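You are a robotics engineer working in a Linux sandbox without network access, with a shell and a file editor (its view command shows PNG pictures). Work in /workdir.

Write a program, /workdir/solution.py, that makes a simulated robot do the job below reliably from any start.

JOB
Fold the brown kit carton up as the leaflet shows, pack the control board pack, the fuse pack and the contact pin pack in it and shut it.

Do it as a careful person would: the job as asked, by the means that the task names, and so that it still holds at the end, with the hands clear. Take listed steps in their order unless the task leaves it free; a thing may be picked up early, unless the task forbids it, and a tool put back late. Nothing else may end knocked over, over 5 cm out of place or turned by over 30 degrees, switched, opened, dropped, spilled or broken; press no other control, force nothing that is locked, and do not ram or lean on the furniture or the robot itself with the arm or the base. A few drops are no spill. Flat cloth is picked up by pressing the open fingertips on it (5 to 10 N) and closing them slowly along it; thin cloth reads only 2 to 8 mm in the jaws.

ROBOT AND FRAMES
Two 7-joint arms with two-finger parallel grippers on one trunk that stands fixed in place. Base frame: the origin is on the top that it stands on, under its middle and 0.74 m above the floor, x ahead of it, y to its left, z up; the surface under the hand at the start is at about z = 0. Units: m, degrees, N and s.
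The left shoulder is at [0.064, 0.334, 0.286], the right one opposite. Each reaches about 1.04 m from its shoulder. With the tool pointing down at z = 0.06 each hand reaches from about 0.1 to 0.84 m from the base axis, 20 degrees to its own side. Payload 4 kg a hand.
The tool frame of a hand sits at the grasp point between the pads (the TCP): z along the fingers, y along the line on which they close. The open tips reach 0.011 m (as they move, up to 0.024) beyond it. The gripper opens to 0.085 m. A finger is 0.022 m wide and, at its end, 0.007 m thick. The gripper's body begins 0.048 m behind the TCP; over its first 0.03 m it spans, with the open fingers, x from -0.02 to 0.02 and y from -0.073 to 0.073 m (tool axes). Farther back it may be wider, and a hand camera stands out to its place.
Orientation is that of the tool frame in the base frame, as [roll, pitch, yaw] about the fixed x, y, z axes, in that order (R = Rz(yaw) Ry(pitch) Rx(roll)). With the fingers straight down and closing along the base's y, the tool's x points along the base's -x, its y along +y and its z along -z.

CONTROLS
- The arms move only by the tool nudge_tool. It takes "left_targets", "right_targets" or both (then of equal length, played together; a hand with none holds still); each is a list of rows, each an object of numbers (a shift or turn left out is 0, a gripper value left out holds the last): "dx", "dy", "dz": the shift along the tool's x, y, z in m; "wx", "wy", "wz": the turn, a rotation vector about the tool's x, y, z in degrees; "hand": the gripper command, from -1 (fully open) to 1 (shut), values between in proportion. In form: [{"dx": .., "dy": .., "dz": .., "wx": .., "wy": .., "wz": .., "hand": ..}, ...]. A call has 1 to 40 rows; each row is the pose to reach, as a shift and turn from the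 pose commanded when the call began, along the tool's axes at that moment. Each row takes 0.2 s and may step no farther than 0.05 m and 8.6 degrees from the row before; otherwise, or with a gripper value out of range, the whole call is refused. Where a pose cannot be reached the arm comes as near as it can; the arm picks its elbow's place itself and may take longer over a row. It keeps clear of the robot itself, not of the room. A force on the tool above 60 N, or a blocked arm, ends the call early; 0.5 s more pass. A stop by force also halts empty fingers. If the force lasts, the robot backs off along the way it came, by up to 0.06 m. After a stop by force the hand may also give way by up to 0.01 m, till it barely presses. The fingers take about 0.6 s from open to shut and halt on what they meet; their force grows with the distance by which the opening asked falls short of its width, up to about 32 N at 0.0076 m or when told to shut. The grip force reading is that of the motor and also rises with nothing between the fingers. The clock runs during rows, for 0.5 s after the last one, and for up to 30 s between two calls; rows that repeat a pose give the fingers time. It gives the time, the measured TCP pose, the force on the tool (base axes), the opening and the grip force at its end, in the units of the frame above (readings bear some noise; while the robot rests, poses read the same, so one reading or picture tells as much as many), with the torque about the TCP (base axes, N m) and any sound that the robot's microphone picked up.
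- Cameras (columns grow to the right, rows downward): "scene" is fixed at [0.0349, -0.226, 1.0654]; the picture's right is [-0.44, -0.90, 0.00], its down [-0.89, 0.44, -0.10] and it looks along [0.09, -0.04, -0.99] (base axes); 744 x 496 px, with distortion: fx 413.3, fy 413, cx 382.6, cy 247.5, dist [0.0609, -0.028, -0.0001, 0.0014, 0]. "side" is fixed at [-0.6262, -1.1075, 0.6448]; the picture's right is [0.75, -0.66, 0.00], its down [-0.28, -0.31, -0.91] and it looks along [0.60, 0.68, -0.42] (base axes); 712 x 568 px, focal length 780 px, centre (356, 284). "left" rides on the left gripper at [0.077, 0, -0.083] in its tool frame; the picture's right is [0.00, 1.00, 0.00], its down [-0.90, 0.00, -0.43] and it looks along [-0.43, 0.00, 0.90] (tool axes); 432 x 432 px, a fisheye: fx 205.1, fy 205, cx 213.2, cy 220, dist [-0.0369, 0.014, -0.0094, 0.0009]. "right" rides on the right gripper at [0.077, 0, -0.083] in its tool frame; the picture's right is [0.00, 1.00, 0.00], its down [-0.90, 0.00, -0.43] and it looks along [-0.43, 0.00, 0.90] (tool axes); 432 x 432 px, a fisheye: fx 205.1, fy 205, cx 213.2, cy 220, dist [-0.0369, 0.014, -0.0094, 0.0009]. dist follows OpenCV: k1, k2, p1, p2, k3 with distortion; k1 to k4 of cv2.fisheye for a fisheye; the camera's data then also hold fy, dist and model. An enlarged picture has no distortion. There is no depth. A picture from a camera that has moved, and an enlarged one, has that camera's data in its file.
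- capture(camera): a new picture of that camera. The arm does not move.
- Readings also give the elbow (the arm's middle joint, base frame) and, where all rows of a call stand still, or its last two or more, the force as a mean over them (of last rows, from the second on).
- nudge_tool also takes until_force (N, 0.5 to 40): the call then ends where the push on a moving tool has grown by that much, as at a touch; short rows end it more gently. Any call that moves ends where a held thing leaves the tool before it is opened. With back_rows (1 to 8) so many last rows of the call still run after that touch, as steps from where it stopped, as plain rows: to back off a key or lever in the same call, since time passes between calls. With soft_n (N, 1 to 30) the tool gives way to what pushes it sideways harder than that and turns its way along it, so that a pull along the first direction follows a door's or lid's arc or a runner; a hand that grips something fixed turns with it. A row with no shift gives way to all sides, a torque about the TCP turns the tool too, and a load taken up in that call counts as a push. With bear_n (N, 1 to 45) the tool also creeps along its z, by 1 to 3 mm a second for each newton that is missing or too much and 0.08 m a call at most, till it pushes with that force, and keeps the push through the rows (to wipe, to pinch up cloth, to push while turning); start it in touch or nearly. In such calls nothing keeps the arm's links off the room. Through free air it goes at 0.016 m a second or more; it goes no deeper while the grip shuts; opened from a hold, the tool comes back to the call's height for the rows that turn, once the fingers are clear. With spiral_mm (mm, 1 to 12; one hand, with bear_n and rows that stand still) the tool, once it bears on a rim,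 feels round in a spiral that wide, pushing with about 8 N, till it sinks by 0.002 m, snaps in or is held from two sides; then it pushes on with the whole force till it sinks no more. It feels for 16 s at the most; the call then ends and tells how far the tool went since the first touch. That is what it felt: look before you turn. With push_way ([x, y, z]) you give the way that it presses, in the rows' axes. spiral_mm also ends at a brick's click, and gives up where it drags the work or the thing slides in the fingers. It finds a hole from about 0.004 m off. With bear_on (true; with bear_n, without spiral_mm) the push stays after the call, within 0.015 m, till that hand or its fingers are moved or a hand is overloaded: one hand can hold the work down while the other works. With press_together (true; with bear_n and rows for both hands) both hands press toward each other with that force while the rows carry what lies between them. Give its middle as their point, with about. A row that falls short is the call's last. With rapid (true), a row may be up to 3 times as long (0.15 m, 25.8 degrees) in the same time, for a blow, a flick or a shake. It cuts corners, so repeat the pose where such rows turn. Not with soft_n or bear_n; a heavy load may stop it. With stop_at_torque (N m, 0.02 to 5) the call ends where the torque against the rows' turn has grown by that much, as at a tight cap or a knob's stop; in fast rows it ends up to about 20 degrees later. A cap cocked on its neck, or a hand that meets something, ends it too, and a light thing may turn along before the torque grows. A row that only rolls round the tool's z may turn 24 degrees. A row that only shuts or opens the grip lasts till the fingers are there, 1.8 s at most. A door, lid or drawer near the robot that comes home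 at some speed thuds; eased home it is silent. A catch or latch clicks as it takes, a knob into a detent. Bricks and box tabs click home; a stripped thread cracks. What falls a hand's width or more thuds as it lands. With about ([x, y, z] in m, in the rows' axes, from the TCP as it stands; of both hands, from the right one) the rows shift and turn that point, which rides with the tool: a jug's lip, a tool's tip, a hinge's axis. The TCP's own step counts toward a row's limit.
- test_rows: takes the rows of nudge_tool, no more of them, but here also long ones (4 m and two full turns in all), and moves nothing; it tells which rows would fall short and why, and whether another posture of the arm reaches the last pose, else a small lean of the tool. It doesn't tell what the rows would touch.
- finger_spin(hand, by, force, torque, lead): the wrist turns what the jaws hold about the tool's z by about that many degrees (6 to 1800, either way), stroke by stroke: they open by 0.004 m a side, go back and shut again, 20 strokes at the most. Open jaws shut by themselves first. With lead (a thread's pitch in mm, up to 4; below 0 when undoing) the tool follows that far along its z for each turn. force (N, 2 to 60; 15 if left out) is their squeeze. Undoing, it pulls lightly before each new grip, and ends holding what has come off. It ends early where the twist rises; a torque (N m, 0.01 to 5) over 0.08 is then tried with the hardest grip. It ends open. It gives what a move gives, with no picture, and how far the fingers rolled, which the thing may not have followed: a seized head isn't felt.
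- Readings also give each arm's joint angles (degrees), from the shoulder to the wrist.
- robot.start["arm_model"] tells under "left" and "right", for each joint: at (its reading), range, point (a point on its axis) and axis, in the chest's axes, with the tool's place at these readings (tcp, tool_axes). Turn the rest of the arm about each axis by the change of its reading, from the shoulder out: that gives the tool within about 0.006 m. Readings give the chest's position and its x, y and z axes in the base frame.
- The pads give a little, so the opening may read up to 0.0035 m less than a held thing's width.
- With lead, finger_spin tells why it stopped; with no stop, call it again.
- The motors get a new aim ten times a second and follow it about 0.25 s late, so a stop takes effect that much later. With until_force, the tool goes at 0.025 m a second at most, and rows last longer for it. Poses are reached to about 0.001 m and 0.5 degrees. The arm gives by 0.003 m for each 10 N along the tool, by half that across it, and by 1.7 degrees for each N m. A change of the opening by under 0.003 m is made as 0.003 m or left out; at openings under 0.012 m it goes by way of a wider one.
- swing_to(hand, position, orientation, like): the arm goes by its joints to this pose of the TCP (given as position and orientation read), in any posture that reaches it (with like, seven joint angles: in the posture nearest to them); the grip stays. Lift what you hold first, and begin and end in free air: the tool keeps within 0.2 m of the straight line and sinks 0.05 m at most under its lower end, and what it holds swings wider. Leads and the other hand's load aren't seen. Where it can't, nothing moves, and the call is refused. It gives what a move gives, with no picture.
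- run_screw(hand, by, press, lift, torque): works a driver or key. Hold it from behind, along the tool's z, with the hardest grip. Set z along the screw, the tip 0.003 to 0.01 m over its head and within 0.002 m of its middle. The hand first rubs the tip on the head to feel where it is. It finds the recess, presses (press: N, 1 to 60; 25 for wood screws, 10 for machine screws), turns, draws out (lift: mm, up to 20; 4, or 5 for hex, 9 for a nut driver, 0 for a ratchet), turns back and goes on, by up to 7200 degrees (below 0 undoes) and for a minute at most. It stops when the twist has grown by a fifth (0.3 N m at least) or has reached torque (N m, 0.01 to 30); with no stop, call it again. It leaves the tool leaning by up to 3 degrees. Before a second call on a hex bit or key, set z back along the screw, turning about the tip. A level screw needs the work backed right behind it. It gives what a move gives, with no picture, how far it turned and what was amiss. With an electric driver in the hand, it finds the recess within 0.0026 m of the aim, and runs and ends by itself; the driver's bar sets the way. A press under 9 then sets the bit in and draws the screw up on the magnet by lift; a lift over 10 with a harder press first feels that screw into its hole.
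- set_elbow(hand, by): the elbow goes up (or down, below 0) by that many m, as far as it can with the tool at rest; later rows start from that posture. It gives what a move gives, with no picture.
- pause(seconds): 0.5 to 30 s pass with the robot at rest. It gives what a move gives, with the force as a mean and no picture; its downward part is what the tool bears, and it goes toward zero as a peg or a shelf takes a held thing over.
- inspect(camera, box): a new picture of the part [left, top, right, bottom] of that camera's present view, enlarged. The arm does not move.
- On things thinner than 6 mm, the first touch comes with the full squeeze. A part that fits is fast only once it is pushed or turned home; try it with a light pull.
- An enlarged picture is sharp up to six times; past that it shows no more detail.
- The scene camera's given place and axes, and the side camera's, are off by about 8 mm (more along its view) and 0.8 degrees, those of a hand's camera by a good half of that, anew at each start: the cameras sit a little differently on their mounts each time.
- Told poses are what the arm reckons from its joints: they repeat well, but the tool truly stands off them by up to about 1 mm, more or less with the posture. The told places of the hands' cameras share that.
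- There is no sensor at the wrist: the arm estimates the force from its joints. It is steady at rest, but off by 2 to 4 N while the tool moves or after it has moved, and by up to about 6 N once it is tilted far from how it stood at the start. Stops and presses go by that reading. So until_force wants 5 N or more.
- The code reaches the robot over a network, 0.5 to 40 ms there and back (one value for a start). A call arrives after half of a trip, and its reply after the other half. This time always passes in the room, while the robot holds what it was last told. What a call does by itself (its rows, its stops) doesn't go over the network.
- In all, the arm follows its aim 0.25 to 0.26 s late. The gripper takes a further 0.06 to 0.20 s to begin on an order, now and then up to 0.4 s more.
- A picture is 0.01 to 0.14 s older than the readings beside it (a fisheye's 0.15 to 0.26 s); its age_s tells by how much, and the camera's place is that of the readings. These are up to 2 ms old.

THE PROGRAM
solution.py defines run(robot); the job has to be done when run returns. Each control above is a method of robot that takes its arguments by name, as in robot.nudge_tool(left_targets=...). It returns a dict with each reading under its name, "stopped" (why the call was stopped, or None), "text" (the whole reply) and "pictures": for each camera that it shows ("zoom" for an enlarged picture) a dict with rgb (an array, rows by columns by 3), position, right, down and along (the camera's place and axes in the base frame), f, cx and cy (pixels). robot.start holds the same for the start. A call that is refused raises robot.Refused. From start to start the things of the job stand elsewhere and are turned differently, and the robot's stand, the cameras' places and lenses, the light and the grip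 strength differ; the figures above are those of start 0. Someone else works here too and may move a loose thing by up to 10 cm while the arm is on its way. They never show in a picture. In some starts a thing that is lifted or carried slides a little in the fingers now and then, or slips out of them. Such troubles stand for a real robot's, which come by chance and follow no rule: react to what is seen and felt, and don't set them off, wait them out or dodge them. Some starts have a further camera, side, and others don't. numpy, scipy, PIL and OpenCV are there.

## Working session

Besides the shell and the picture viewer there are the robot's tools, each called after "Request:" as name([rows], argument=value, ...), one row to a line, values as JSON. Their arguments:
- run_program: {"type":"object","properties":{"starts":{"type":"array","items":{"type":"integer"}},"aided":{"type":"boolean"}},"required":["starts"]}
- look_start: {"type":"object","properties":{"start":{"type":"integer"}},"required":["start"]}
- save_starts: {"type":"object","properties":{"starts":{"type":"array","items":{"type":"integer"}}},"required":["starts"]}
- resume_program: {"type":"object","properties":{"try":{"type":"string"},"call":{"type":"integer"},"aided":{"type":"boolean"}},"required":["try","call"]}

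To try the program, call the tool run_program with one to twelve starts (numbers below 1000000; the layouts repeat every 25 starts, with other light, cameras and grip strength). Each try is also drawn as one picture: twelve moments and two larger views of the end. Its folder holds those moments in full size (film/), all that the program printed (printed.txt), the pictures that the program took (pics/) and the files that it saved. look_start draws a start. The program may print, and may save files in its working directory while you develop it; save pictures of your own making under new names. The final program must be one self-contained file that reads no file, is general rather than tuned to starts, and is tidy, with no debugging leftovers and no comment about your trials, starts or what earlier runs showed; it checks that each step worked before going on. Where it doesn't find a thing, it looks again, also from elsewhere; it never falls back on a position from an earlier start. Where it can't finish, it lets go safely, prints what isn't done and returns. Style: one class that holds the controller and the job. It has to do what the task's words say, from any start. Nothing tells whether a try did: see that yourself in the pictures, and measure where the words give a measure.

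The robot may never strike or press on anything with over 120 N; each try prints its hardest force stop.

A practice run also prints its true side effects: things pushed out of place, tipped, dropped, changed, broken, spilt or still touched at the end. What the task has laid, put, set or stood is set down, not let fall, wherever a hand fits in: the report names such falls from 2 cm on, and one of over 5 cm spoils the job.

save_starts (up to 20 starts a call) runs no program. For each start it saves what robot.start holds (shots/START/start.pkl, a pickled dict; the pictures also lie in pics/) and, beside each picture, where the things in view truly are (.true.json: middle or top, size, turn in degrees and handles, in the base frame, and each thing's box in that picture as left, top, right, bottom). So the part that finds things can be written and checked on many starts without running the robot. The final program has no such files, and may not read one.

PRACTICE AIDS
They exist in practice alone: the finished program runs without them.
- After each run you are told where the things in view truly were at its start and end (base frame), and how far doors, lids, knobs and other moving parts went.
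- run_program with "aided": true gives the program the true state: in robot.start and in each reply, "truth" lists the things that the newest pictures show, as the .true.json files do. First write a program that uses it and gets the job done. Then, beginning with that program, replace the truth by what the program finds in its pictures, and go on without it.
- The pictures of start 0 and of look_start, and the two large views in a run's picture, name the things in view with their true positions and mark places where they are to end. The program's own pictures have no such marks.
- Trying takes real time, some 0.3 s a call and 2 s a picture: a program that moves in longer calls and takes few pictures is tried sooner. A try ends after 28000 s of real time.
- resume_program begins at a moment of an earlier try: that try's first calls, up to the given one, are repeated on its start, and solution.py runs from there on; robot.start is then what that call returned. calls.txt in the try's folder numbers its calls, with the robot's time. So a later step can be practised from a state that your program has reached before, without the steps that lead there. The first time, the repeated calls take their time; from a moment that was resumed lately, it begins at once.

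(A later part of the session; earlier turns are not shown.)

Request:
run_program(starts=[28,49,43,37,46,59,33,36,45,47,44,27], aided=true)

```text
start 28: the program ran to its end; ended at 1099 s after 670 calls; force stops 0; side effects: none; picture: runs/077_start28/film.png
truly, at the start (base frame, m): brown kit carton middle [0.081, 0.158, 0.002], turned -11.0 degrees; control board pack middle [0.25, 0.544, 0.01], turned 97.0 degrees; brown kit carton inside top [0.082, 0.159, 0.003], turned -11.0 degrees; fuse pack middle [0.115, 0.582, 0.009], turned 85.0 degrees; contact pin pack middle [0.217, -0.206, 0.009], turned 161.0 degrees; brown kit carton right side middle [0.195, 0.135, 0.002], turned to 0.0 degrees (shut 90.0, open 0.0); brown kit carton right front ear middle [0.175, 0.035, 0.002], turned to -0.0 degrees (shut 90.0, open 0.0); brown kit carton right back ear middle [0.214, 0.233, 0.002], turned to 0.0 degrees (shut 90.0, open 0.0); brown kit carton front wall middle [0.062, 0.059, 0.002], turned to -0.0 degrees (shut 90.0, open 0.0); brown kit carton wall top middle [0.056, 0.032, 0.002], turned to -0.0 degrees (shut 90.0, open 0.0)
truly, at the end (base frame, m): brown kit carton middle [0.244, 0.078, 0.002], turned 0.0 degrees; control board pack middle [0.207, 0.064, 0.013], turned -90.0 degrees; brown kit carton inside top [0.244, 0.08, 0.003], turned 0.0 degrees; fuse pack middle [0.277, 0.123, 0.012], turned 1.0 degrees; contact pin pack middle [0.28, 0.056, 0.012], turned 90.0 degrees; brown kit carton wall top middle [0.243, 0.005, 0.05], turned to 87.2 degrees (shut 90.0, open 0.0); brown kit carton lid middle [0.244, 0.084, 0.047], turned to 93.1 degrees (shut 90.0, open 0.0); brown kit carton right front ear middle [0.306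, 0.004, 0.026], turned to 89.6 degrees (shut 90.0, open 0.0); brown kit carton front wall middle [0.243, 0.001, 0.026], turned to 89.4 degrees (shut 90.0, open 0.0); brown kit carton back wall middle [0.244, 0.155, 0.026], turned to 88.8 degrees (shut 90.0, open 0.0); brown kit carton inner wall middle [0.243, 0.008, 0.026], turned to 92.0 degrees (shut 90.0, open 0.0); brown kit carton lid flap middle [0.243, 0.012, 0.025], turned to 86.8 degrees (shut 90.0, open 0.0); brown kit carton right back ear middle [0.309, 0.151, 0.026], turned to 89.5 degrees (shut 90.0, open 0.0); brown kit carton right lid wing middle [0.331, 0.081, 0.029], turned to 90.4 degrees (shut 90.0, open 0.0); brown kit carton left back ear middle [0.18, 0.152, 0.026], turned to 89.5 degrees (shut 90.0, open 0.0); brown kit carton right side middle [0.335, 0.077, 0.026], turned to 89.4 degrees (shut 90.0, open 0.0)
truly, parts that move: brown kit carton right side turns from 90 (shut) to 0 (open) degrees: 0 at the start, 0 to 150.3 on the way, 89.4 at the end; brown kit carton right front ear turns from 90 (shut) to 0 (open) degrees: -0 at the start, -42.4 to 145 on the way, 89.6 at the end; brown kit carton right back ear turns from 90 (shut) to 0 (open) degrees: 0 at the start, -42.4 to 145.8 on the way, 89.5 at the end; brown kit carton front wall turns from 90 (shut) to 0 (open) degrees: -0 at the start, -19.8 to 90.6 on the way, 89.4 at the end; brown kit carton wall top turns from 90 (shut) to 0 (open) degrees: -0 at the start, -0 to 87.7 on the way, 87.2 at the end; brown kit carton right lid wing turns from 90 (shut) to 0 (open) degrees: 0 at the start, 0 to 160.7 on the way, 90.4 at the end; brown kit carton lid turns from 90 (shut) to 0 (open) degrees: 0 at the start, -0.5 to 93.1 on the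 way, 93.1 at the end; brown kit carton back wall turns from 90 (shut) to 0 (open) degrees: -0 at the start, -0.5 to 90.5 on the way, 88.8 at the end

start 49: the program ran to its end; ended at 1077 s after 664 calls; force stops 0; side effects: none; picture: runs/077_start49/film.png
truly, at the start (base frame, m): brown kit carton middle [0.267, -0.297, 0.002], turned 0.0 degrees; control board pack middle [0.16, 0.127, 0.01], turned -17.0 degrees; brown kit carton inside top [0.267, -0.295, 0.003], turned 0.0 degrees; fuse pack middle [0.277, 0.152, 0.009], turned -33.0 degrees; contact pin pack middle [0.186, -0.57, 0.009], turned 107.0 degrees; brown kit carton right lid wing middle [0.372, -0.097, 0.002], turned to 0.0 degrees (shut 90.0, open 0.0); brown kit carton right front ear middle [0.383, -0.399, 0.002], turned to -0.0 degrees (shut 90.0, open 0.0); brown kit carton inner wall middle [0.268, -0.452, 0.002], turned to 0.0 degrees (shut 90.0, open 0.0); brown kit carton wall top middle [0.268, -0.425, 0.002], turned to -0.0 degrees (shut 90.0, open 0.0); brown kit carton right back ear middle [0.382, -0.196, 0.002], turned to 0.0 degrees (shut 90.0, open 0.0); brown kit carton front wall middle [0.268, -0.398, 0.002], turned to -0.0 degrees (shut 90.0, open 0.0); brown kit carton lid flap middle [0.266, -0.01, 0.002], turned to 0.0 degrees (shut 90.0, open 0.0); brown kit carton lid middle [0.266, -0.101, 0.002], turned to 0.0 degrees (shut 90.0, open 0.0); brown kit carton right side middle [0.383, -0.296, 0.002], turned to 0.0 degrees (shut 90.0, open 0.0); brown kit carton left front ear middle [0.152, -0.4, 0.002], turned to -0.0 degrees (shut 90.0, open 0.0); brown kit carton back wall middle [0.267, -0.196, 0.002], turned to -0.0 degrees (shut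 90.0, open 0.0)
truly, at the end (base frame, m): brown kit carton middle [0.245, -0.007, 0.002], turned -1.0 degrees; control board pack middle [0.211, -0.019, 0.013], turned -91.0 degrees; brown kit carton inside top [0.245, -0.005, 0.003], turned -1.0 degrees; fuse pack middle [0.28, 0.04, 0.012], turned -179.0 degrees; contact pin pack middle [0.284, -0.027, 0.012], turned 89.0 degrees; brown kit carton wall top middle [0.244, -0.08, 0.05], turned to 89.9 degrees (shut 90.0, open 0.0); brown kit carton lid middle [0.245, 0.0, 0.048], turned to 94.1 degrees (shut 90.0, open 0.0); brown kit carton back wall middle [0.246, 0.071, 0.026], turned to 87.5 degrees (shut 90.0, open 0.0); brown kit carton right front ear middle [0.306, -0.081, 0.026], turned to 89.6 degrees (shut 90.0, open 0.0); brown kit carton front wall middle [0.244, -0.084, 0.026], turned to 89.4 degrees (shut 90.0, open 0.0); brown kit carton inner wall middle [0.244, -0.076, 0.026], turned to 89.3 degrees (shut 90.0, open 0.0); brown kit carton lid flap middle [0.244, -0.072, 0.026], turned to 85.6 degrees (shut 90.0, open 0.0); brown kit carton right back ear middle [0.31, 0.066, 0.026], turned to 89.4 degrees (shut 90.0, open 0.0); brown kit carton right lid wing middle [0.331, -0.003, 0.029], turned to 91.1 degrees (shut 90.0, open 0.0); brown kit carton left back ear middle [0.181, 0.068, 0.026], turned to 89.4 degrees (shut 90.0, open 0.0); brown kit carton right side middle [0.336, -0.008, 0.026], turned to 89.5 degrees (shut 90.0, open 0.0)
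truly, parts that move: brown kit carton right lid wing turns from 90 (shut) to 0 (open) degrees: 0 at the start, 0 to 163.5 on the way, 91.1 at the end; brown kit carton right front ear turns from 90 (shut) to 0 (open) degrees: -0 at the start, -48.4 to 144.8 on the way, 89.6 at the end; brown kit carton inner wall turns from 90 (shut) to 0 (open) degrees: 0 at the start, 0 to 115.8 on the way, 89.3 at the end; brown kit carton wall top turns from 90 (shut) to 0 (open) degrees: -0 at the start, -0 to 90.6 on the way, 89.9 at the end; brown kit carton right back ear turns from 90 (shut) to 0 (open) degrees: 0 at the start, -48.3 to 144.9 on the way, 89.4 at the end; brown kit carton front wall turns from 90 (shut) to 0 (open) degrees: -0 at the start, -0.5 to 90.6 on the way, 89.4 at the end; brown kit carton lid flap turns from 90 (shut) to 0 (open) degrees: 0 at the start, 0 to 106.3 on the way, 85.6 at the end; brown kit carton lid turns from 90 (shut) to 0 (open) degrees: 0 at the start, -11.1 to 94.1 on the way, 94.1 at the end

start 43: the program ran to its end; ended at 1213 s after 758 calls; force stops 0; side effects: none; picture: runs/077_start43/film.png
truly, at the start (base frame, m): brown kit carton middle [0.094, 0.144, 0.002], turned 5.0 degrees; control board pack middle [0.048, 0.549, 0.01], turned -45.0 degrees; brown kit carton inside top [0.094, 0.146, 0.003], turned 5.0 degrees; fuse pack middle [0.193, 0.541, 0.009], turned -137.0 degrees; contact pin pack middle [0.08, -0.172, 0.009], turned 133.0 degrees; brown kit carton right front ear middle [0.217, 0.052, 0.002], turned to -0.0 degrees (shut 90.0, open 0.0); brown kit carton right side middle [0.209, 0.154, 0.002], turned to 0.0 degrees (shut 90.0, open 0.0); brown kit carton right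 back ear middle [0.201, 0.254, 0.002], turned to 0.0 degrees (shut 90.0, open 0.0); brown kit carton front wall middle [0.102, 0.044, 0.002], turned to -0.0 degrees (shut 90.0, open 0.0); brown kit carton wall top middle [0.104, 0.016, 0.002], turned to -0.0 degrees (shut 90.0, open 0.0); brown kit carton inner wall middle [0.107, -0.01, 0.002], turned to 0.0 degrees (shut 90.0, open 0.0); brown kit carton lid flap middle [0.07, 0.43, 0.002], turned to 0.0 degrees (shut 90.0, open 0.0); brown kit carton back wall middle [0.086, 0.245, 0.002], turned to -0.0 degrees (shut 90.0, open 0.0)
truly, at the end (base frame, m): brown kit carton middle [0.224, -0.002, 0.002], turned -2.0 degrees; control board pack middle [0.189, -0.013, 0.013], turned 87.0 degrees; brown kit carton inside top [0.224, 0.0, 0.003], turned -2.0 degrees; fuse pack middle [0.259, 0.043, 0.012], turned 178.0 degrees; contact pin pack middle [0.26, -0.023, 0.012], turned 88.0 degrees; brown kit carton wall top middle [0.221, -0.075, 0.05], turned to 87.9 degrees (shut 90.0, open 0.0); brown kit carton lid middle [0.225, 0.005, 0.048], turned to 93.8 degrees (shut 90.0, open 0.0); brown kit carton right front ear middle [0.284, -0.078, 0.026], turned to 89.6 degrees (shut 90.0, open 0.0); brown kit carton back wall middle [0.228, 0.076, 0.026], turned to 87.5 degrees (shut 90.0, open 0.0); brown kit carton front wall middle [0.221, -0.079, 0.026], turned to 89.4 degrees (shut 90.0, open 0.0); brown kit carton inner wall middle [0.221, -0.071, 0.026], turned to 91.3 degrees (shut 90.0, open 0.0); brown kit carton lid flap middle [0.222, -0.067, 0.027], turned to 85.9 degrees (shut 90.0, open 0.0); brown kit carton right back ear middle [0.292, 0.069, 0.026], turned to 89.4 degrees (shut 90.0, open 0.0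); brown kit carton right lid wing middle [0.311, -0.001, 0.03], turned to 89.9 degrees (shut 90.0, open 0.0); brown kit carton right side middle [0.316, -0.006, 0.026], turned to 89.4 degrees (shut 90.0, open 0.0); brown kit carton left front ear middle [0.159, -0.072, 0.026], turned to 89.6 degrees (shut 90.0, open 0.0)
truly, parts that move: brown kit carton right front ear turns from 90 (shut) to 0 (open) degrees: -0 at the start, -38.1 to 145.3 on the way, 89.6 at the end; brown kit carton right side turns from 90 (shut) to 0 (open) degrees: 0 at the start, 0 to 149.2 on the way, 89.4 at the end; brown kit carton right back ear turns from 90 (shut) to 0 (open) degrees: 0 at the start, -38 to 142.7 on the way, 89.4 at the end; brown kit carton front wall turns from 90 (shut) to 0 (open) degrees: -0 at the start, -4 to 90.4 on the way, 89.4 at the end; brown kit carton wall top turns from 90 (shut) to 0 (open) degrees: -0 at the start, -0 to 88.7 on the way, 87.9 at the end; brown kit carton inner wall turns from 90 (shut) to 0 (open) degrees: 0 at the start, 0 to 120.1 on the way, 91.3 at the end; brown kit carton lid flap turns from 90 (shut) to 0 (open) degrees: 0 at the start, 0 to 106 on the way, 85.9 at the end; brown kit carton back wall turns from 90 (shut) to 0 (open) degrees: -0 at the start, -0.3 to 90.5 on the way, 87.5 at the end

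start 37: the program ran to its end; ended at 1116 s after 668 calls; force stops 0; side effects: none; picture: runs/077_start37/film.png
truly, at the start (base frame, m): brown kit carton middle [0.135, 0.155, 0.002], turned 9.0 degrees; control board pack middle [-0.009, 0.59, 0.01], turned -82.0 degrees; brown kit carton inside top [0.134, 0.157, 0.003], turned 9.0 degrees; fuse pack middle [0.202, 0.519, 0.009], turned -4.0 degrees; contact pin pack middle [0.232, -0.235, 0.009], turned -180.0 degrees; brown kit carton right front ear middle [0.265, 0.073, 0.002], turned to -0.0 degrees (shut 90.0, open 0.0); brown kit carton right side middle [0.249, 0.174, 0.002], turned to 0.0 degrees (shut 90.0, open 0.0); brown kit carton inner wall middle [0.16, 0.002, 0.002], turned to 0.0 degrees (shut 90.0, open 0.0); brown kit carton wall top middle [0.156, 0.028, 0.002], turned to -0.0 degrees (shut 90.0, open 0.0); brown kit carton front wall middle [0.151, 0.055, 0.002], turned to -0.0 degrees (shut 90.0, open 0.0); brown kit carton right back ear middle [0.232, 0.273, 0.002], turned to 0.0 degrees (shut 90.0, open 0.0); brown kit carton back wall middle [0.118, 0.254, 0.002], turned to -0.0 degrees (shut 90.0, open 0.0); brown kit carton left front ear middle [0.037, 0.035, 0.002], turned to -0.0 degrees (shut 90.0, open 0.0); brown kit carton right lid wing middle [0.206, 0.369, 0.002], turned to 0.0 degrees (shut 90.0, open 0.0); brown kit carton left side middle [0.02, 0.136, 0.002], turned to 0.0 degrees (shut 90.0, open 0.0)
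truly, at the end (base frame, m): brown kit carton middle [0.244, -0.005, 0.002], turned -2.0 degrees; control board pack middle [0.209, -0.019, 0.013], turned 88.0 degrees; brown kit carton inside top [0.244, -0.004, 0.003], turned -2.0 degrees; fuse pack middle [0.278, 0.038, 0.012], turned -1.0 degrees; contact pin pack middle [0.281, -0.028, 0.012], turned -92.0 degrees; brown kit carton wall top middle [0.242, -0.079, 0.05], turned to 89.4 degrees (shut 90.0, open 0.0); brown kit carton lid middle [0.244, 0.002, 0.048], turned to 94.0 degrees (shut 90.0, open 0.0); brown kit carton back wall middle [0.246, 0.072, 0.026], turned to 87.5 degrees (shut 90.0, open 0.0); brown kit carton front wall middle [0.242, -0.082, 0.026], turned to 89.4 degrees (shut 90.0, open 0.0); brown kit carton right front ear middle [0.304, -0.081, 0.026], turned to 89.6 degrees (shut 90.0, open 0.0); brown kit carton inner wall middle [0.242, -0.075, 0.026], turned to 89.8 degrees (shut 90.0, open 0.0); brown kit carton lid flap middle [0.242, -0.071, 0.026], turned to 85.7 degrees (shut 90.0, open 0.0); brown kit carton right back ear middle [0.311, 0.066, 0.026], turned to 89.4 degrees (shut 90.0, open 0.0); brown kit carton right lid wing middle [0.331, -0.004, 0.029], turned to 90.0 degrees (shut 90.0, open 0.0); brown kit carton left back ear middle [0.182, 0.07, 0.026], turned to 89.4 degrees (shut 90.0, open 0.0); brown kit carton right side middle [0.336, -0.008, 0.026], turned to 89.5 degrees (shut 90.0, open 0.0)
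truly, parts that move: brown kit carton right front ear turns from 90 (shut) to 0 (open) degrees: -0 at the start, -50.4 to 144.1 on the way, 89.6 at the end; brown kit carton right side turns from 90 (shut) to 0 (open) degrees: 0 at the start, 0 to 152.4 on the way, 89.5 at the end; brown kit carton inner wall turns from 90 (shut) to 0 (open) degrees: 0 at the start, 0 to 116.9 on the way, 89.8 at the end; brown kit carton wall top turns from 90 (shut) to 0 (open) degrees: -0 at the start, -0.1 to 90.3 on the way, 89.4 at the end; brown kit carton front wall turns from 90 (shut) to 0 (open) degrees: -0 at the start, -0.6 to 90.6 on the way, 89.4 at the end; brown kit carton right back ear turns from 90 (shut) to 0 (open) degrees: 0 at the start, -50.4 to 144.5 on the way, 89.4 at the end; brown kit carton back wall turns from 90 (shut) to 0 (open) degrees: -0 at the start, -5.1 to 90.5 on the way, 87.5 at the end; brown kit carton left front ear turns from 90 (shut) to 0 (open) degrees: -0 at the start, -53.8 to 144.6 on the way, 90.4 at the end

start 46: the program ran to its end; ended at 731 s after 448 calls; force stops 0; side effects: none; picture: runs/077_start46/film.png
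truly, at the start (base frame, m): brown kit carton middle [0.143, -0.172, 0.002], turned 3.0 degrees; control board pack middle [0.07, 0.226, 0.01], turned -89.0 degrees; brown kit carton inside top [0.143, -0.17, 0.003], turned 3.0 degrees; fuse pack middle [0.29, 0.155, 0.009], turned 168.0 degrees; contact pin pack middle [0.209, -0.434, 0.009], turned 177.0 degrees; brown kit carton right back ear middle [0.253, -0.066, 0.002], turned to 0.0 degrees (shut 90.0, open 0.0); brown kit carton right front ear middle [0.264, -0.268, 0.002], turned to -0.0 degrees (shut 90.0, open 0.0); brown kit carton right lid wing middle [0.238, 0.033, 0.002], turned to 0.0 degrees (shut 90.0, open 0.0); brown kit carton right side middle [0.259, -0.166, 0.002], turned to 0.0 degrees (shut 90.0, open 0.0); brown kit carton inner wall middle [0.151, -0.327, 0.002], turned to 0.0 degrees (shut 90.0, open 0.0)
truly, at the end (base frame, m): brown kit carton middle [0.257, -0.07, 0.002], turned 3.0 degrees; control board pack middle [0.261, -0.542, 0.01], turned -90.0 degrees; brown kit carton inside top [0.257, -0.068, 0.003], turned 3.0 degrees; fuse pack middle [0.141, -0.631, 0.009], turned 0.0 degrees; contact pin pack middle [0.209, -0.434, 0.009], turned 177.0 degrees; brown kit carton lid middle [0.247, 0.126, 0.002], turned to 0.1 degrees (shut 90.0, open 0.0); brown kit carton back wall middle [0.252, 0.031, 0.002], turned to -0.1 degrees (shut 90.0, open 0.0); brown kit carton right back ear middle [0.32, 0.009, 0.028], turned to 83.9 degrees (shut 90.0, open 0.0); brown kit carton left back ear middle [0.186, 0.003, 0.028], turned to 82.9 degrees (shut 90.0, open 0.0); brown kit carton right lid wing middle [0.352, 0.135, 0.002], turned to 0.7 degrees (shut 90.0, open 0.0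); brown kit carton left lid wing middle [0.141, 0.123, 0.002], turned to 0.5 degrees (shut 90.0, open 0.0); brown kit carton lid flap middle [0.242, 0.217, 0.002], turned to 0.0 degrees (shut 90.0, open 0.0); brown kit carton right side middle [0.351, -0.065, 0.026], turned to 83.7 degrees (shut 90.0, open 0.0); brown kit carton left side middle [0.164, -0.075, 0.026], turned to 84.9 degrees (shut 90.0, open 0.0); brown kit carton inner wall middle [0.265, -0.225, 0.002], turned to 0.2 degrees (shut 90.0, open 0.0); brown kit carton wall top middle [0.264, -0.198, 0.002], turned to 0.1 degrees (shut 90.0, open 0.0)
truly, parts that move: brown kit carton right back ear turns from 90 (shut) to 0 (open) degrees: 0 at the start, -51 to 145.3 on the way, 83.9 at the end; brown kit carton right front ear turns from 90 (shut) to 0 (open) degrees: -0 at the start, -51 to 144.9 on the way, 83.8 at the end; brown kit carton right lid wing turns from 90 (shut) to 0 (open) degrees: 0 at the start, 0 to 0.8 on the way, 0.7 at the end; brown kit carton right side turns from 90 (shut) to 0 (open) degrees: 0 at the start, 0 to 152.5 on the way, 83.7 at the end; brown kit carton inner wall turns from 90 (shut) to 0 (open) degrees: 0 at the start, 0 to 9.4 on the way, 0.2 at the end; brown kit carton lid flap turns from 90 (shut) to 0 (open) degrees: 0 at the start, 0 to 0 on the way, 0 at the end; brown kit carton lid turns from 90 (shut) to 0 (open) degrees: 0 at the start, -0.1 to 0.2 on the way, 0.1 at the end; brown kit carton back wall turns from 90 (shut) to 0 (open) degrees: -0 at the start, -0.5 to 0.1 on the way, -0.1 at the end

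start 59: the program ran to its end; ended at 671 s after 408 calls; force stops 0; side effects: none; picture: runs/077_start59/film.png
truly, at the start (base frame, m): brown kit carton middle [0.247, -0.14, 0.002], turned 1.0 degrees; control board pack middle [0.272, 0.276, 0.01], turned 76.0 degrees; brown kit carton inside top [0.247, -0.138, 0.003], turned 1.0 degrees; fuse pack middle [0.078, 0.138, 0.009], turned -92.0 degrees; contact pin pack middle [0.254, -0.38, 0.009], turned -10.0 degrees; brown kit carton right lid wing middle [0.348, 0.062, 0.002], turned to 0.0 degrees (shut 90.0, open 0.0); brown kit carton right back ear middle [0.36, -0.037, 0.002], turned to 0.0 degrees (shut 90.0, open 0.0); brown kit carton lid middle [0.242, 0.056, 0.002], turned to 0.0 degrees (shut 90.0, open 0.0); brown kit carton lid flap middle [0.24, 0.147, 0.002], turned to 0.0 degrees (shut 90.0, open 0.0); brown kit carton back wall middle [0.245, -0.039, 0.002], turned to -0.0 degrees (shut 90.0, open 0.0); brown kit carton right side middle [0.363, -0.137, 0.002], turned to 0.0 degrees (shut 90.0, open 0.0); brown kit carton right front ear middle [0.365, -0.24, 0.002], turned to -0.0 degrees (shut 90.0, open 0.0); brown kit carton inner wall middle [0.251, -0.295, 0.002], turned to 0.0 degrees (shut 90.0, open 0.0); brown kit carton wall top middle [0.25, -0.268, 0.002], turned to -0.0 degrees (shut 90.0, open 0.0); brown kit carton left lid wing middle [0.137, 0.057, 0.002], turned to 0.0 degrees (shut 90.0, open 0.0); brown kit carton front wall middle [0.25, -0.241, 0.002], turned to -0.0 degrees (shut 90.0, open 0.0)
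truly, at the end (base frame, m): brown kit carton middle [0.268, -0.075, 0.002], turned -1.0 degrees; control board pack middle [0.32, 0.421, 0.01], turned 90.0 degrees; brown kit carton inside top [0.268, -0.073, 0.003], turned -1.0 degrees; fuse pack middle [0.291, -0.54, 0.009], turned -180.0 degrees; contact pin pack middle [0.17, -0.571, 0.009], turned -90.0 degrees; brown kit carton left back ear middle [0.201, 0.002, 0.028], turned to 83.0 degrees (shut 90.0, open 0.0); brown kit carton right back ear middle [0.336, 0.001, 0.029], turned to 83.7 degrees (shut 90.0, open 0.0); brown kit carton back wall middle [0.269, 0.026, 0.002], turned to 0.0 degrees (shut 90.0, open 0.0); brown kit carton left side middle [0.174, -0.074, 0.026], turned to 83.7 degrees (shut 90.0, open 0.0); brown kit carton lid middle [0.27, 0.121, 0.002], turned to -0.0 degrees (shut 90.0, open 0.0); brown kit carton right side middle [0.362, -0.076, 0.026], turned to 83.1 degrees (shut 90.0, open 0.0); brown kit carton left lid wing middle [0.165, 0.126, 0.002], turned to 0.1 degrees (shut 90.0, open 0.0); brown kit carton right lid wing middle [0.375, 0.123, 0.002], turned to 0.1 degrees (shut 90.0, open 0.0); brown kit carton left front ear middle [0.202, -0.151, 0.029], turned to 83.7 degrees (shut 90.0, open 0.0); brown kit carton right front ear middle [0.332, -0.152, 0.029], turned to 83.6 degrees (shut 90.0, open 0.0); brown kit carton inner wall middle [0.266, -0.23, 0.002], turned to 0.1 degrees (shut 90.0, open 0.0)
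truly, parts that move: brown kit carton right lid wing turns from 90 (shut) to 0 (open) degrees: 0 at the start, 0 to 0.1 on the way, 0.1 at the end; brown kit carton right back ear turns from 90 (shut) to 0 (open) degrees: 0 at the start, -52.3 to 145.7 on the way, 83.7 at the end; brown kit carton lid turns from 90 (shut) to 0 (open) degrees: 0 at the start, -0.1 to 0.3 on the way, -0 at the end; brown kit carton lid flap turns from 90 (shut) to 0 (open) degrees: 0 at the start, 0 to 0 on the way, 0 at the end; brown kit carton back wall turns from 90 (shut) to 0 (open) degrees: -0 at the start, -0.6 to 0.2 on the way, 0 at the end; brown kit carton right side turns from 90 (shut) to 0 (open) degrees: 0 at the start, 0 to 152.9 on the way, 83.1 at the end; brown kit carton right front ear turns from 90 (shut) to 0 (open) degrees: -0 at the start, -52.4 to 145 on the way, 83.6 at the end; brown kit carton inner wall turns from 90 (shut) to 0 (open) degrees: 0 at the start, 0 to 9.1 on the way, 0.1 at the end

start 33: the program ran to its end; ended at 128 s after 59 calls; force stops 0; side effects: kit leaflet is still touched; picture: runs/077_start33/film.png
truly, at the start (base frame, m): brown kit carton middle [0.102, -0.155, 0.002], turned -174.0 degrees; control board pack middle [0.27, -0.575, 0.01], turned 112.0 degrees; brown kit carton inside top [0.102, -0.157, 0.003], turned -174.0 degrees; fuse pack middle [0.045, -0.641, 0.009], turned -130.0 degrees; contact pin pack middle [0.229, 0.116, 0.009], turned 93.0 degrees; leaflet middle [0.386, -0.165, 0.133], turned -77.0 degrees; tape dispenser middle [0.53, -0.73, 0.036], turned -80.0 degrees; brown kit carton left front ear middle [0.206, -0.041, 0.002], turned to -0.0 degrees (shut 90.0, open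 0.0); brown kit carton left side middle [0.217, -0.143, 0.002], turned to 0.0 degrees (shut 90.0, open 0.0); brown kit carton left back ear middle [0.227, -0.243, 0.002], turned to 0.0 degrees (shut 90.0, open 0.0); brown kit carton front wall middle [0.091, -0.055, 0.002], turned to -0.0 degrees (shut 90.0, open 0.0); brown kit carton wall top middle [0.089, -0.028, 0.002], turned to -0.0 degrees (shut 90.0, open 0.0); brown kit carton inner wall middle [0.086, -0.001, 0.002], turned to 0.0 degrees (shut 90.0, open 0.0); clipboard middle [0.46, 0.23, 0.009], turned -87.0 degrees; brown kit carton left lid wing middle [0.228, -0.343, 0.002], turned to 0.0 degrees (shut 90.0, open 0.0); brown kit carton back wall middle [0.113, -0.256, 0.002], turned to -0.0 degrees (shut 90.0, open 0.0)
truly, at the end (base frame, m): brown kit carton middle [0.102, -0.155, 0.002], turned -174.0 degrees; control board pack middle [0.27, -0.575, 0.01], turned 112.0 degrees; brown kit carton inside top [0.102, -0.157, 0.003], turned -174.0 degrees; fuse pack middle [0.045, -0.641, 0.009], turned -130.0 degrees; contact pin pack middle [0.229, 0.116, 0.009], turned 93.0 degrees; leaflet middle [0.52, -0.16, 0.142], turned -87.0 degrees; clipboard middle [0.46, 0.23, 0.009], turned -87.0 degrees; brown kit carton left lid wing middle [0.228, -0.343, 0.002], turned to 0.0 degrees (shut 90.0, open 0.0); brown kit carton lid flap middle [0.132, -0.441, 0.002], turned to 0.0 degrees (shut 90.0, open 0.0); brown kit carton lid middle [0.123, -0.351, 0.002], turned to 0.0 degrees (shut 90.0, open 0.0); brown kit carton left front ear middle [0.206, -0.041, 0.002], turned to -0.0 degrees (shut 90.0, open 0.0)
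truly, parts that move: brown kit carton left front ear turns from 90 (shut) to 0 (open) degrees: -0 at the start, -0 to -0 on the way, -0 at the end; brown kit carton left side turns from 90 (shut) to 0 (open) degrees: 0 at the start, 0 to 0 on the way, 0 at the end; brown kit carton left back ear turns from 90 (shut) to 0 (open) degrees: 0 at the start, 0 to 0 on the way, 0 at the end; brown kit carton front wall turns from 90 (shut) to 0 (open) degrees: -0 at the start, -0 to -0 on the way, -0 at the end; brown kit carton wall top turns from 90 (shut) to 0 (open) degrees: -0 at the start, -0 to -0 on the way, -0 at the end; brown kit carton inner wall turns from 90 (shut) to 0 (open) degrees: 0 at the start, 0 to 0 on the way, 0 at the end; brown kit carton left lid wing turns from 90 (shut) to 0 (open) degrees: 0 at the start, 0 to 0 on the way, 0 at the end; brown kit carton back wall turns from 90 (shut) to 0 (open) degrees: -0 at the start, -0 to -0 on the way, -0 at the end

start 36: the program ran to its end; ended at 1346 s after 855 calls; force stops 1, the hardest at 60 N; side effects: none; picture: runs/077_start36/film.png
truly, at the start (base frame, m): brown kit carton middle [0.151, -0.158, 0.002], turned 177.0 degrees; control board pack middle [0.262, -0.596, 0.01], turned 170.0 degrees; brown kit carton inside top [0.151, -0.159, 0.003], turned 177.0 degrees; fuse pack middle [0.098, -0.561, 0.009], turned -22.0 degrees; contact pin pack middle [0.071, 0.087, 0.009], turned -2.0 degrees; leaflet middle [0.382, -0.256, 0.133], turned -92.0 degrees; brown kit carton left front ear middle [0.273, -0.062, 0.002], turned to -0.0 degrees (shut 90.0, open 0.0); brown kit carton left lid wing middle [0.245, -0.363, 0.002], turned to 0.0 degrees (shut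 90.0, open 0.0); brown kit carton left side middle [0.267, -0.164, 0.002], turned to 0.0 degrees (shut 90.0, open 0.0); brown kit carton wall top middle [0.159, -0.03, 0.002], turned to -0.0 degrees (shut 90.0, open 0.0); brown kit carton inner wall middle [0.16, -0.003, 0.002], turned to 0.0 degrees (shut 90.0, open 0.0); brown kit carton front wall middle [0.157, -0.057, 0.002], turned to -0.0 degrees (shut 90.0, open 0.0); brown kit carton left back ear middle [0.261, -0.264, 0.002], turned to 0.0 degrees (shut 90.0, open 0.0); brown kit carton lid flap middle [0.135, -0.445, 0.002], turned to 0.0 degrees (shut 90.0, open 0.0); brown kit carton lid middle [0.14, -0.354, 0.002], turned to 0.0 degrees (shut 90.0, open 0.0); clipboard middle [0.46, 0.23, 0.009], turned -87.0 degrees
truly, at the end (base frame, m): brown kit carton middle [0.21, -0.006, 0.002], turned 179.0 degrees; control board pack middle [0.176, 0.008, 0.013], turned -91.0 degrees; brown kit carton inside top [0.21, -0.008, 0.003], turned 179.0 degrees; fuse pack middle [0.244, -0.051, 0.012], turned 0.0 degrees; contact pin pack middle [0.249, 0.015, 0.012], turned -90.0 degrees; brown kit carton left side middle [0.301, -0.007, 0.026], turned to 89.7 degrees (shut 90.0, open 0.0); brown kit carton left lid wing middle [0.297, -0.012, 0.028], turned to 89.7 degrees (shut 90.0, open 0.0); leaflet middle [0.389, -0.255, 0.133], turned -93.0 degrees; brown kit carton left front ear middle [0.273, 0.067, 0.026], turned to 89.6 degrees (shut 90.0, open 0.0); brown kit carton left back ear middle [0.273, -0.08, 0.026], turned to 89.4 degrees (shut 90.0, open 0.0); brown kit carton wall top middle [0.211, 0.068, 0.05], turned to 89.9 degrees (shut 90.0, open 0.0); brown kit carton lid middle [0.209, -0.013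, 0.046], turned to 95.1 degrees (shut 90.0, open 0.0); brown kit carton inner wall middle [0.21, 0.064, 0.026], turned to 89.5 degrees (shut 90.0, open 0.0); brown kit carton front wall middle [0.211, 0.071, 0.026], turned to 89.4 degrees (shut 90.0, open 0.0); brown kit carton lid flap middle [0.21, 0.059, 0.023], turned to 84.2 degrees (shut 90.0, open 0.0); clipboard middle [0.46, 0.259, 0.009], turned -96.0 degrees
truly, parts that move: brown kit carton left front ear turns from 90 (shut) to 0 (open) degrees: -0 at the start, -59.4 to 148.1 on the way, 89.6 at the end; brown kit carton left lid wing turns from 90 (shut) to 0 (open) degrees: 0 at the start, 0 to 161.9 on the way, 89.7 at the end; brown kit carton left side turns from 90 (shut) to 0 (open) degrees: 0 at the start, 0 to 154.9 on the way, 89.7 at the end; brown kit carton wall top turns from 90 (shut) to 0 (open) degrees: -0 at the start, -0 to 90.7 on the way, 89.9 at the end; brown kit carton inner wall turns from 90 (shut) to 0 (open) degrees: 0 at the start, 0 to 116.3 on the way, 89.5 at the end; brown kit carton front wall turns from 90 (shut) to 0 (open) degrees: -0 at the start, -1.4 to 90.6 on the way, 89.4 at the end; brown kit carton left back ear turns from 90 (shut) to 0 (open) degrees: 0 at the start, -59.3 to 145.4 on the way, 89.4 at the end; brown kit carton lid flap turns from 90 (shut) to 0 (open) degrees: 0 at the start, 0 to 105.9 on the way, 84.2 at the end

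start 45: the program ran to its end; ended at 441 s after 263 calls; force stops 0; side effects: none; picture: runs/077_start45/film.png
truly, at the start (base frame, m): brown kit carton middle [0.087, -0.152, 0.002], turned 176.0 degrees; control board pack middle [0.275, -0.539, 0.01], turned -115.0 degrees; brown kit carton inside top [0.087, -0.154, 0.003], turned 176.0 degrees; fuse pack middle [0.118, -0.592, 0.009], turned -72.0 degrees; contact pin pack middle [0.071, 0.189, 0.009], turned -36.0 degrees; leaflet middle [0.349, -0.143, 0.133], turned -83.0 degrees; brown kit carton left front ear middle [0.209, -0.057, 0.002], turned to -0.0 degrees (shut 90.0, open 0.0); tape dispenser middle [0.48, -0.68, 0.036], turned -80.0 degrees; clipboard middle [0.41, 0.28, 0.009], turned -87.0 degrees; brown kit carton left side middle [0.203, -0.159, 0.002], turned to 0.0 degrees (shut 90.0, open 0.0); brown kit carton left lid wing middle [0.18, -0.357, 0.002], turned to 0.0 degrees (shut 90.0, open 0.0); brown kit carton left back ear middle [0.196, -0.259, 0.002], turned to 0.0 degrees (shut 90.0, open 0.0); brown kit carton inner wall middle [0.097, 0.003, 0.002], turned to 0.0 degrees (shut 90.0, open 0.0); brown kit carton wall top middle [0.095, -0.024, 0.002], turned to -0.0 degrees (shut 90.0, open 0.0); brown kit carton front wall middle [0.093, -0.051, 0.002], turned to -0.0 degrees (shut 90.0, open 0.0)
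truly, at the end (base frame, m): brown kit carton middle [0.09, 0.197, 0.002], turned -177.0 degrees; control board pack middle [0.275, -0.539, 0.01], turned -115.0 degrees; brown kit carton inside top [0.09, 0.195, 0.003], turned -177.0 degrees; fuse pack middle [0.118, -0.592, 0.009], turned -72.0 degrees; contact pin pack middle [0.349, -0.66, 0.009], turned 180.0 degrees; brown kit carton left side middle [0.181, 0.201, 0.026], turned to 90.0 degrees (shut 90.0, open 0.0); brown kit carton left back ear middle [0.2, 0.105, 0.026], turned to -32.0 degrees (shut 90.0, open 0.0); brown kit carton back wall middle [0.094, 0.096, 0.002], turned to 0.1 degrees (shut 90.0, open 0.0); brown kit carton left front ear middle [0.192, 0.299, 0.026], turned to -32.0 degrees (shut 90.0, open 0.0); brown kit carton right side middle [-0.003, 0.193, 0.026], turned to 87.0 degrees (shut 90.0, open 0.0); brown kit carton right back ear middle [-0.007, 0.093, 0.025], turned to -17.4 degrees (shut 90.0, open 0.0); brown kit carton left lid wing middle [0.204, 0.002, 0.002], turned to 0.1 degrees (shut 90.0, open 0.0); brown kit carton front wall middle [0.085, 0.297, 0.002], turned to 0.1 degrees (shut 90.0, open 0.0); brown kit carton lid middle [0.098, 0.001, 0.002], turned to -0.1 degrees (shut 90.0, open 0.0); brown kit carton wall top middle [0.084, 0.325, 0.002], turned to 0.0 degrees (shut 90.0, open 0.0); brown kit carton right front ear middle [-0.016, 0.293, 0.025], turned to -17.5 degrees (shut 90.0, open 0.0)
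truly, parts that move: brown kit carton left front ear turns from 90 (shut) to 0 (open) degrees: -0 at the start, -62 to 0.4 on the way, -32 at the end; brown kit carton left side turns from 90 (shut) to 0 (open) degrees: 0 at the start, 0 to 155.7 on the way, 90 at the end; brown kit carton left lid wing turns from 90 (shut) to 0 (open) degrees: 0 at the start, 0 to 0.2 on the way, 0.1 at the end; brown kit carton left back ear turns from 90 (shut) to 0 (open) degrees: 0 at the start, -61.9 to 0.2 on the way, -32 at the end; brown kit carton inner wall turns from 90 (shut) to 0 (open) degrees: 0 at the start, 0 to 0 on the way, 0 at the end; brown kit carton wall top turns from 90 (shut) to 0 (open) degrees: -0 at the start, -0 to 0.1 on the way, 0 at the end; brown kit carton front wall turns from 90 (shut) to 0 (open) degrees: -0 at the start, -0 to 0.1 on the way, 0.1 at the end; brown kit carton back wall turns from 90 (shut) to 0 (open) degrees: -0 at the start, -0 to 0.3 on the way, 0.1 at the end

start 47: the program ran to its end; ended at 1261 s after 796 calls; force stops 0; side effects: none; picture: runs/077_start47/film.png
truly, at the start (base frame, m): brown kit carton middle [0.07, -0.162, 0.002], turned -162.0 degrees; control board pack middle [0.161, -0.562, 0.01], turned -57.0 degrees; brown kit carton inside top [0.071, -0.163, 0.003], turned -162.0 degrees; fuse pack middle [0.059, -0.558, 0.009], turned -135.0 degrees; contact pin pack middle [0.023, 0.196, 0.009], turned -175.0 degrees; leaflet middle [0.396, -0.15, 0.133], turned -75.0 degrees; clipboard middle [0.46, 0.23, 0.009], turned -87.0 degrees
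truly, at the end (base frame, m): brown kit carton middle [0.144, -0.007, 0.002], turned -180.0 degrees; control board pack middle [0.11, 0.007, 0.013], turned 90.0 degrees; brown kit carton inside top [0.144, -0.009, 0.003], turned -180.0 degrees; fuse pack middle [0.179, -0.053, 0.012], turned -180.0 degrees; contact pin pack middle [0.183, 0.014, 0.012], turned 91.0 degrees; leaflet middle [0.407, -0.147, 0.133], turned -77.0 degrees; clipboard middle [0.461, 0.259, 0.009], turned -96.0 degrees; brown kit carton left front ear middle [0.206, 0.066, 0.026], turned to 89.6 degrees (shut 90.0, open 0.0); brown kit carton left side middle [0.236, -0.007, 0.026], turned to 89.7 degrees (shut 90.0, open 0.0); brown kit carton left lid wing middle [0.231, -0.012, 0.028], turned to 90.1 degrees (shut 90.0, open 0.0); brown kit carton left back ear middle [0.209, -0.081, 0.026], turned to 89.4 degrees (shut 90.0, open 0.0); brown kit carton wall top middle [0.144, 0.066, 0.05], turned to 90.0 degrees (shut 90.0, open 0.0); brown kit carton back wall middle [0.144, -0.085, 0.026], turned to 87.5 degrees (shut 90.0, open 0.0); brown kit carton front wall middle [0.144, 0.069, 0.026], turned to 89.4 degrees (shut 90.0, open 0.0); brown kit carton inner wall middle [0.144, 0.062, 0.026], turned to 89.2 degrees (shut 90.0, open 0.0); brown kit carton lid flap middle [0.144, 0.058, 0.024], turned to 84.7 degrees (shut 90.0, open 0.0)
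truly, parts that move: brown kit carton left front ear turns from 90 (shut) to 0 (open) degrees: -0 at the start, -60.8 to 145.7 on the way, 89.6 at the end; brown kit carton left side turns from 90 (shut) to 0 (open) degrees: 0 at the start, 0 to 155.4 on the way, 89.7 at the end; brown kit carton left back ear turns from 90 (shut) to 0 (open) degrees: 0 at the start, -60.7 to 147.6 on the way, 89.4 at the end; brown kit carton front wall turns from 90 (shut) to 0 (open) degrees: -0 at the start, -1.9 to 90.6 on the way, 89.4 at the end; brown kit carton wall top turns from 90 (shut) to 0 (open) degrees: -0 at the start, -0 to 90.6 on the way, 90 at the end; brown kit carton inner wall turns from 90 (shut) to 0 (open) degrees: 0 at the start, 0 to 114.9 on the way, 89.2 at the end; brown kit carton back wall turns from 90 (shut) to 0 (open) degrees: -0 at the start, -5.1 to 90.5 on the way, 87.5 at the end; brown kit carton left lid wing turns from 90 (shut) to 0 (open) degrees: 0 at the start, 0 to 162.7 on the way, 90.1 at the end

start 44: the program ran to its end; ended at 1381 s after 890 calls; force stops 0; side effects: none; picture: runs/077_start44/film.png
truly, at the start (base frame, m): brown kit carton middle [0.051, -0.16, 0.002], turned -163.0 degrees; control board pack middle [-0.002, -0.598, 0.01], turned -15.0 degrees; brown kit carton inside top [0.051, -0.162, 0.003], turned -163.0 degrees; fuse pack middle [0.235, -0.619, 0.009], turned 3.0 degrees; contact pin pack middle [0.083, 0.113, 0.009], turned -160.0 degrees; leaflet middle [0.395, -0.201, 0.133], turned -102.0 degrees; tape dispenser middle [0.53, -0.73, 0.036], turned -80.0 degrees; clipboard middle [0.46, 0.23, 0.009], turned -87.0 degrees
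truly, at the end (base frame, m): brown kit carton middle [0.22, -0.05, 0.002], turned 167.0 degrees; control board pack middle [0.189, -0.028, 0.013], turned 76.0 degrees; brown kit carton inside top [0.22, -0.052, 0.003], turned 167.0 degrees; fuse pack middle [0.241, -0.1, 0.012], turned -13.0 degrees; contact pin pack middle [0.261, -0.037, 0.012], turned 77.0 degrees; brown kit carton lid middle [0.218, -0.057, 0.047], turned to 94.8 degrees (shut 90.0, open 0.0); brown kit carton wall top middle [0.236, 0.021, 0.05], turned to 87.1 degrees (shut 90.0, open 0.0); leaflet middle [0.386, -0.202, 0.133], turned -102.0 degrees; brown kit carton left lid wing middle [0.302, -0.074, 0.028], turned to 94.8 degrees (shut 90.0, open 0.0); brown kit carton left side middle [0.309, -0.071, 0.026], turned to 89.6 degrees (shut 90.0, open 0.0); brown kit carton left back ear middle [0.267, -0.136, 0.026], turned to 89.4 degrees (shut 90.0, open 0.0); brown kit carton back wall middle [0.203, -0.126, 0.026], turned to 87.5 degrees (shut 90.0, open 0.0); brown kit carton inner wall middle [0.235, 0.018, 0.026], turned to 92.1 degrees (shut 90.0, open 0.0); brown kit carton left front ear middle [0.297, 0.007, 0.026], turned to 89.6 degrees (shut 90.0, open 0.0); brown kit carton lid flap middle [0.234, 0.013, 0.024], turned to 84.9 degrees (shut 90.0, open 0.0); brown kit carton front wall middle [0.237, 0.025, 0.026], turned to 89.4 degrees (shut 90.0, open 0.0)
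truly, parts that move: brown kit carton left lid wing turns from 90 (shut) to 0 (open) degrees: 0 at the start, 0 to 162.2 on the way, 94.8 at the end; brown kit carton left front ear turns from 90 (shut) to 0 (open) degrees: -0 at the start, -62.2 to 144.3 on the way, 89.6 at the end; brown kit carton left side turns from 90 (shut) to 0 (open) degrees: 0 at the start, 0 to 155.8 on the way, 89.6 at the end; brown kit carton left back ear turns from 90 (shut) to 0 (open) degrees: 0 at the start, -62.2 to 146.4 on the way, 89.4 at the end; brown kit carton back wall turns from 90 (shut) to 0 (open) degrees: -0 at the start, -4.1 to 90.5 on the way, 87.5 at the end; brown kit carton lid turns from 90 (shut) to 0 (open) degrees: 0 at the start, -2.3 to 94.8 on the way, 94.8 at the end; brown kit carton front wall turns from 90 (shut) to 0 (open) degrees: -0 at the start, -1.1 to 90.6 on the way, 89.4 at the end; brown kit carton right back ear turns from 90 (shut) to 0 (open) degrees: 0 at the start, -53.3 to 145.3 on the way, 89.5 at the end

start 27: the program ran to its end; ended at 1270 s after 821 calls; force stops 0; side effects: none; picture: runs/077_start27/film.png
truly, at the start (base frame, m): brown kit carton middle [0.137, -0.155, 0.002], turned 174.0 degrees; control board pack middle [0.081, -0.558, 0.01], turned 154.0 degrees; brown kit carton inside top [0.137, -0.157, 0.003], turned 174.0 degrees; fuse pack middle [0.184, -0.591, 0.009], turned 45.0 degrees; contact pin pack middle [0.139, 0.141, 0.009], turned -156.0 degrees; brown kit carton left front ear middle [0.262, -0.065, 0.002], turned to -0.0 degrees (shut 90.0, open 0.0); brown kit carton left side middle [0.252, -0.167, 0.002], turned to 0.0 degrees (shut 90.0, open 0.0); leaflet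 middle [0.431, -0.336, 0.133], turned -94.0 degrees; brown kit carton wall top middle [0.149, -0.028, 0.002], turned to -0.0 degrees (shut 90.0, open 0.0); brown kit carton front wall middle [0.147, -0.055, 0.002], turned to -0.0 degrees (shut 90.0, open 0.0); brown kit carton inner wall middle [0.152, -0.001, 0.002], turned to 0.0 degrees (shut 90.0, open 0.0); brown kit carton left back ear middle [0.242, -0.266, 0.002], turned to 0.0 degrees (shut 90.0, open 0.0); tape dispenser middle [0.53, -0.73, 0.036], turned -80.0 degrees; clipboard middle [0.46, 0.23, 0.009], turned -87.0 degrees
truly, at the end (base frame, m): brown kit carton middle [0.232, -0.158, 0.002], turned -178.0 degrees; control board pack middle [0.197, -0.143, 0.013], turned -89.0 degrees; brown kit carton inside top [0.232, -0.16, 0.003], turned -178.0 degrees; fuse pack middle [0.267, -0.204, 0.012], turned -176.0 degrees; contact pin pack middle [0.269, -0.137, 0.012], turned 92.0 degrees; leaflet middle [0.426, -0.332, 0.133], turned -92.0 degrees; brown kit carton left side middle [0.324, -0.155, 0.026], turned to 89.5 degrees (shut 90.0, open 0.0); brown kit carton left lid wing middle [0.32, -0.16, 0.029], turned to 89.5 degrees (shut 90.0, open 0.0); brown kit carton left back ear middle [0.299, -0.23, 0.026], turned to 89.5 degrees (shut 90.0, open 0.0); brown kit carton back wall middle [0.235, -0.236, 0.026], turned to 87.5 degrees (shut 90.0, open 0.0); brown kit carton wall top middle [0.23, -0.085, 0.05], turned to 88.2 degrees (shut 90.0, open 0.0); brown kit carton lid middle [0.233, -0.165, 0.047], turned to 94.4 degrees (shut 90.0, open 0.0); brown kit carton right back ear middle [0.17, -0.234, 0.026], turned to 89.4 degrees (shut 90.0, open 0.0); brown kit carton front wall middle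 [0.23, -0.081, 0.026], turned to 89.4 degrees (shut 90.0, open 0.0); brown kit carton inner wall middle [0.23, -0.088, 0.026], turned to 91.0 degrees (shut 90.0, open 0.0); brown kit carton lid flap middle [0.23, -0.093, 0.025], turned to 85.3 degrees (shut 90.0, open 0.0)
truly, parts that move: brown kit carton left front ear turns from 90 (shut) to 0 (open) degrees: -0 at the start, -39.6 to 144.7 on the way, 89.6 at the end; brown kit carton left side turns from 90 (shut) to 0 (open) degrees: 0 at the start, 0 to 149.6 on the way, 89.5 at the end; brown kit carton wall top turns from 90 (shut) to 0 (open) degrees: -0 at the start, -0 to 91.5 on the way, 88.2 at the end; brown kit carton front wall turns from 90 (shut) to 0 (open) degrees: -0 at the start, -0.5 to 90.5 on the way, 89.4 at the end; brown kit carton inner wall turns from 90 (shut) to 0 (open) degrees: 0 at the start, 0 to 116.5 on the way, 91 at the end; brown kit carton left back ear turns from 90 (shut) to 0 (open) degrees: 0 at the start, -39.5 to 145.2 on the way, 89.5 at the end; brown kit carton back wall turns from 90 (shut) to 0 (open) degrees: -0 at the start, -3.7 to 90.5 on the way, 87.5 at the end; brown kit carton lid turns from 90 (shut) to 0 (open) degrees: 0 at the start, -0.4 to 94.4 on the way, 94.4 at the end
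```

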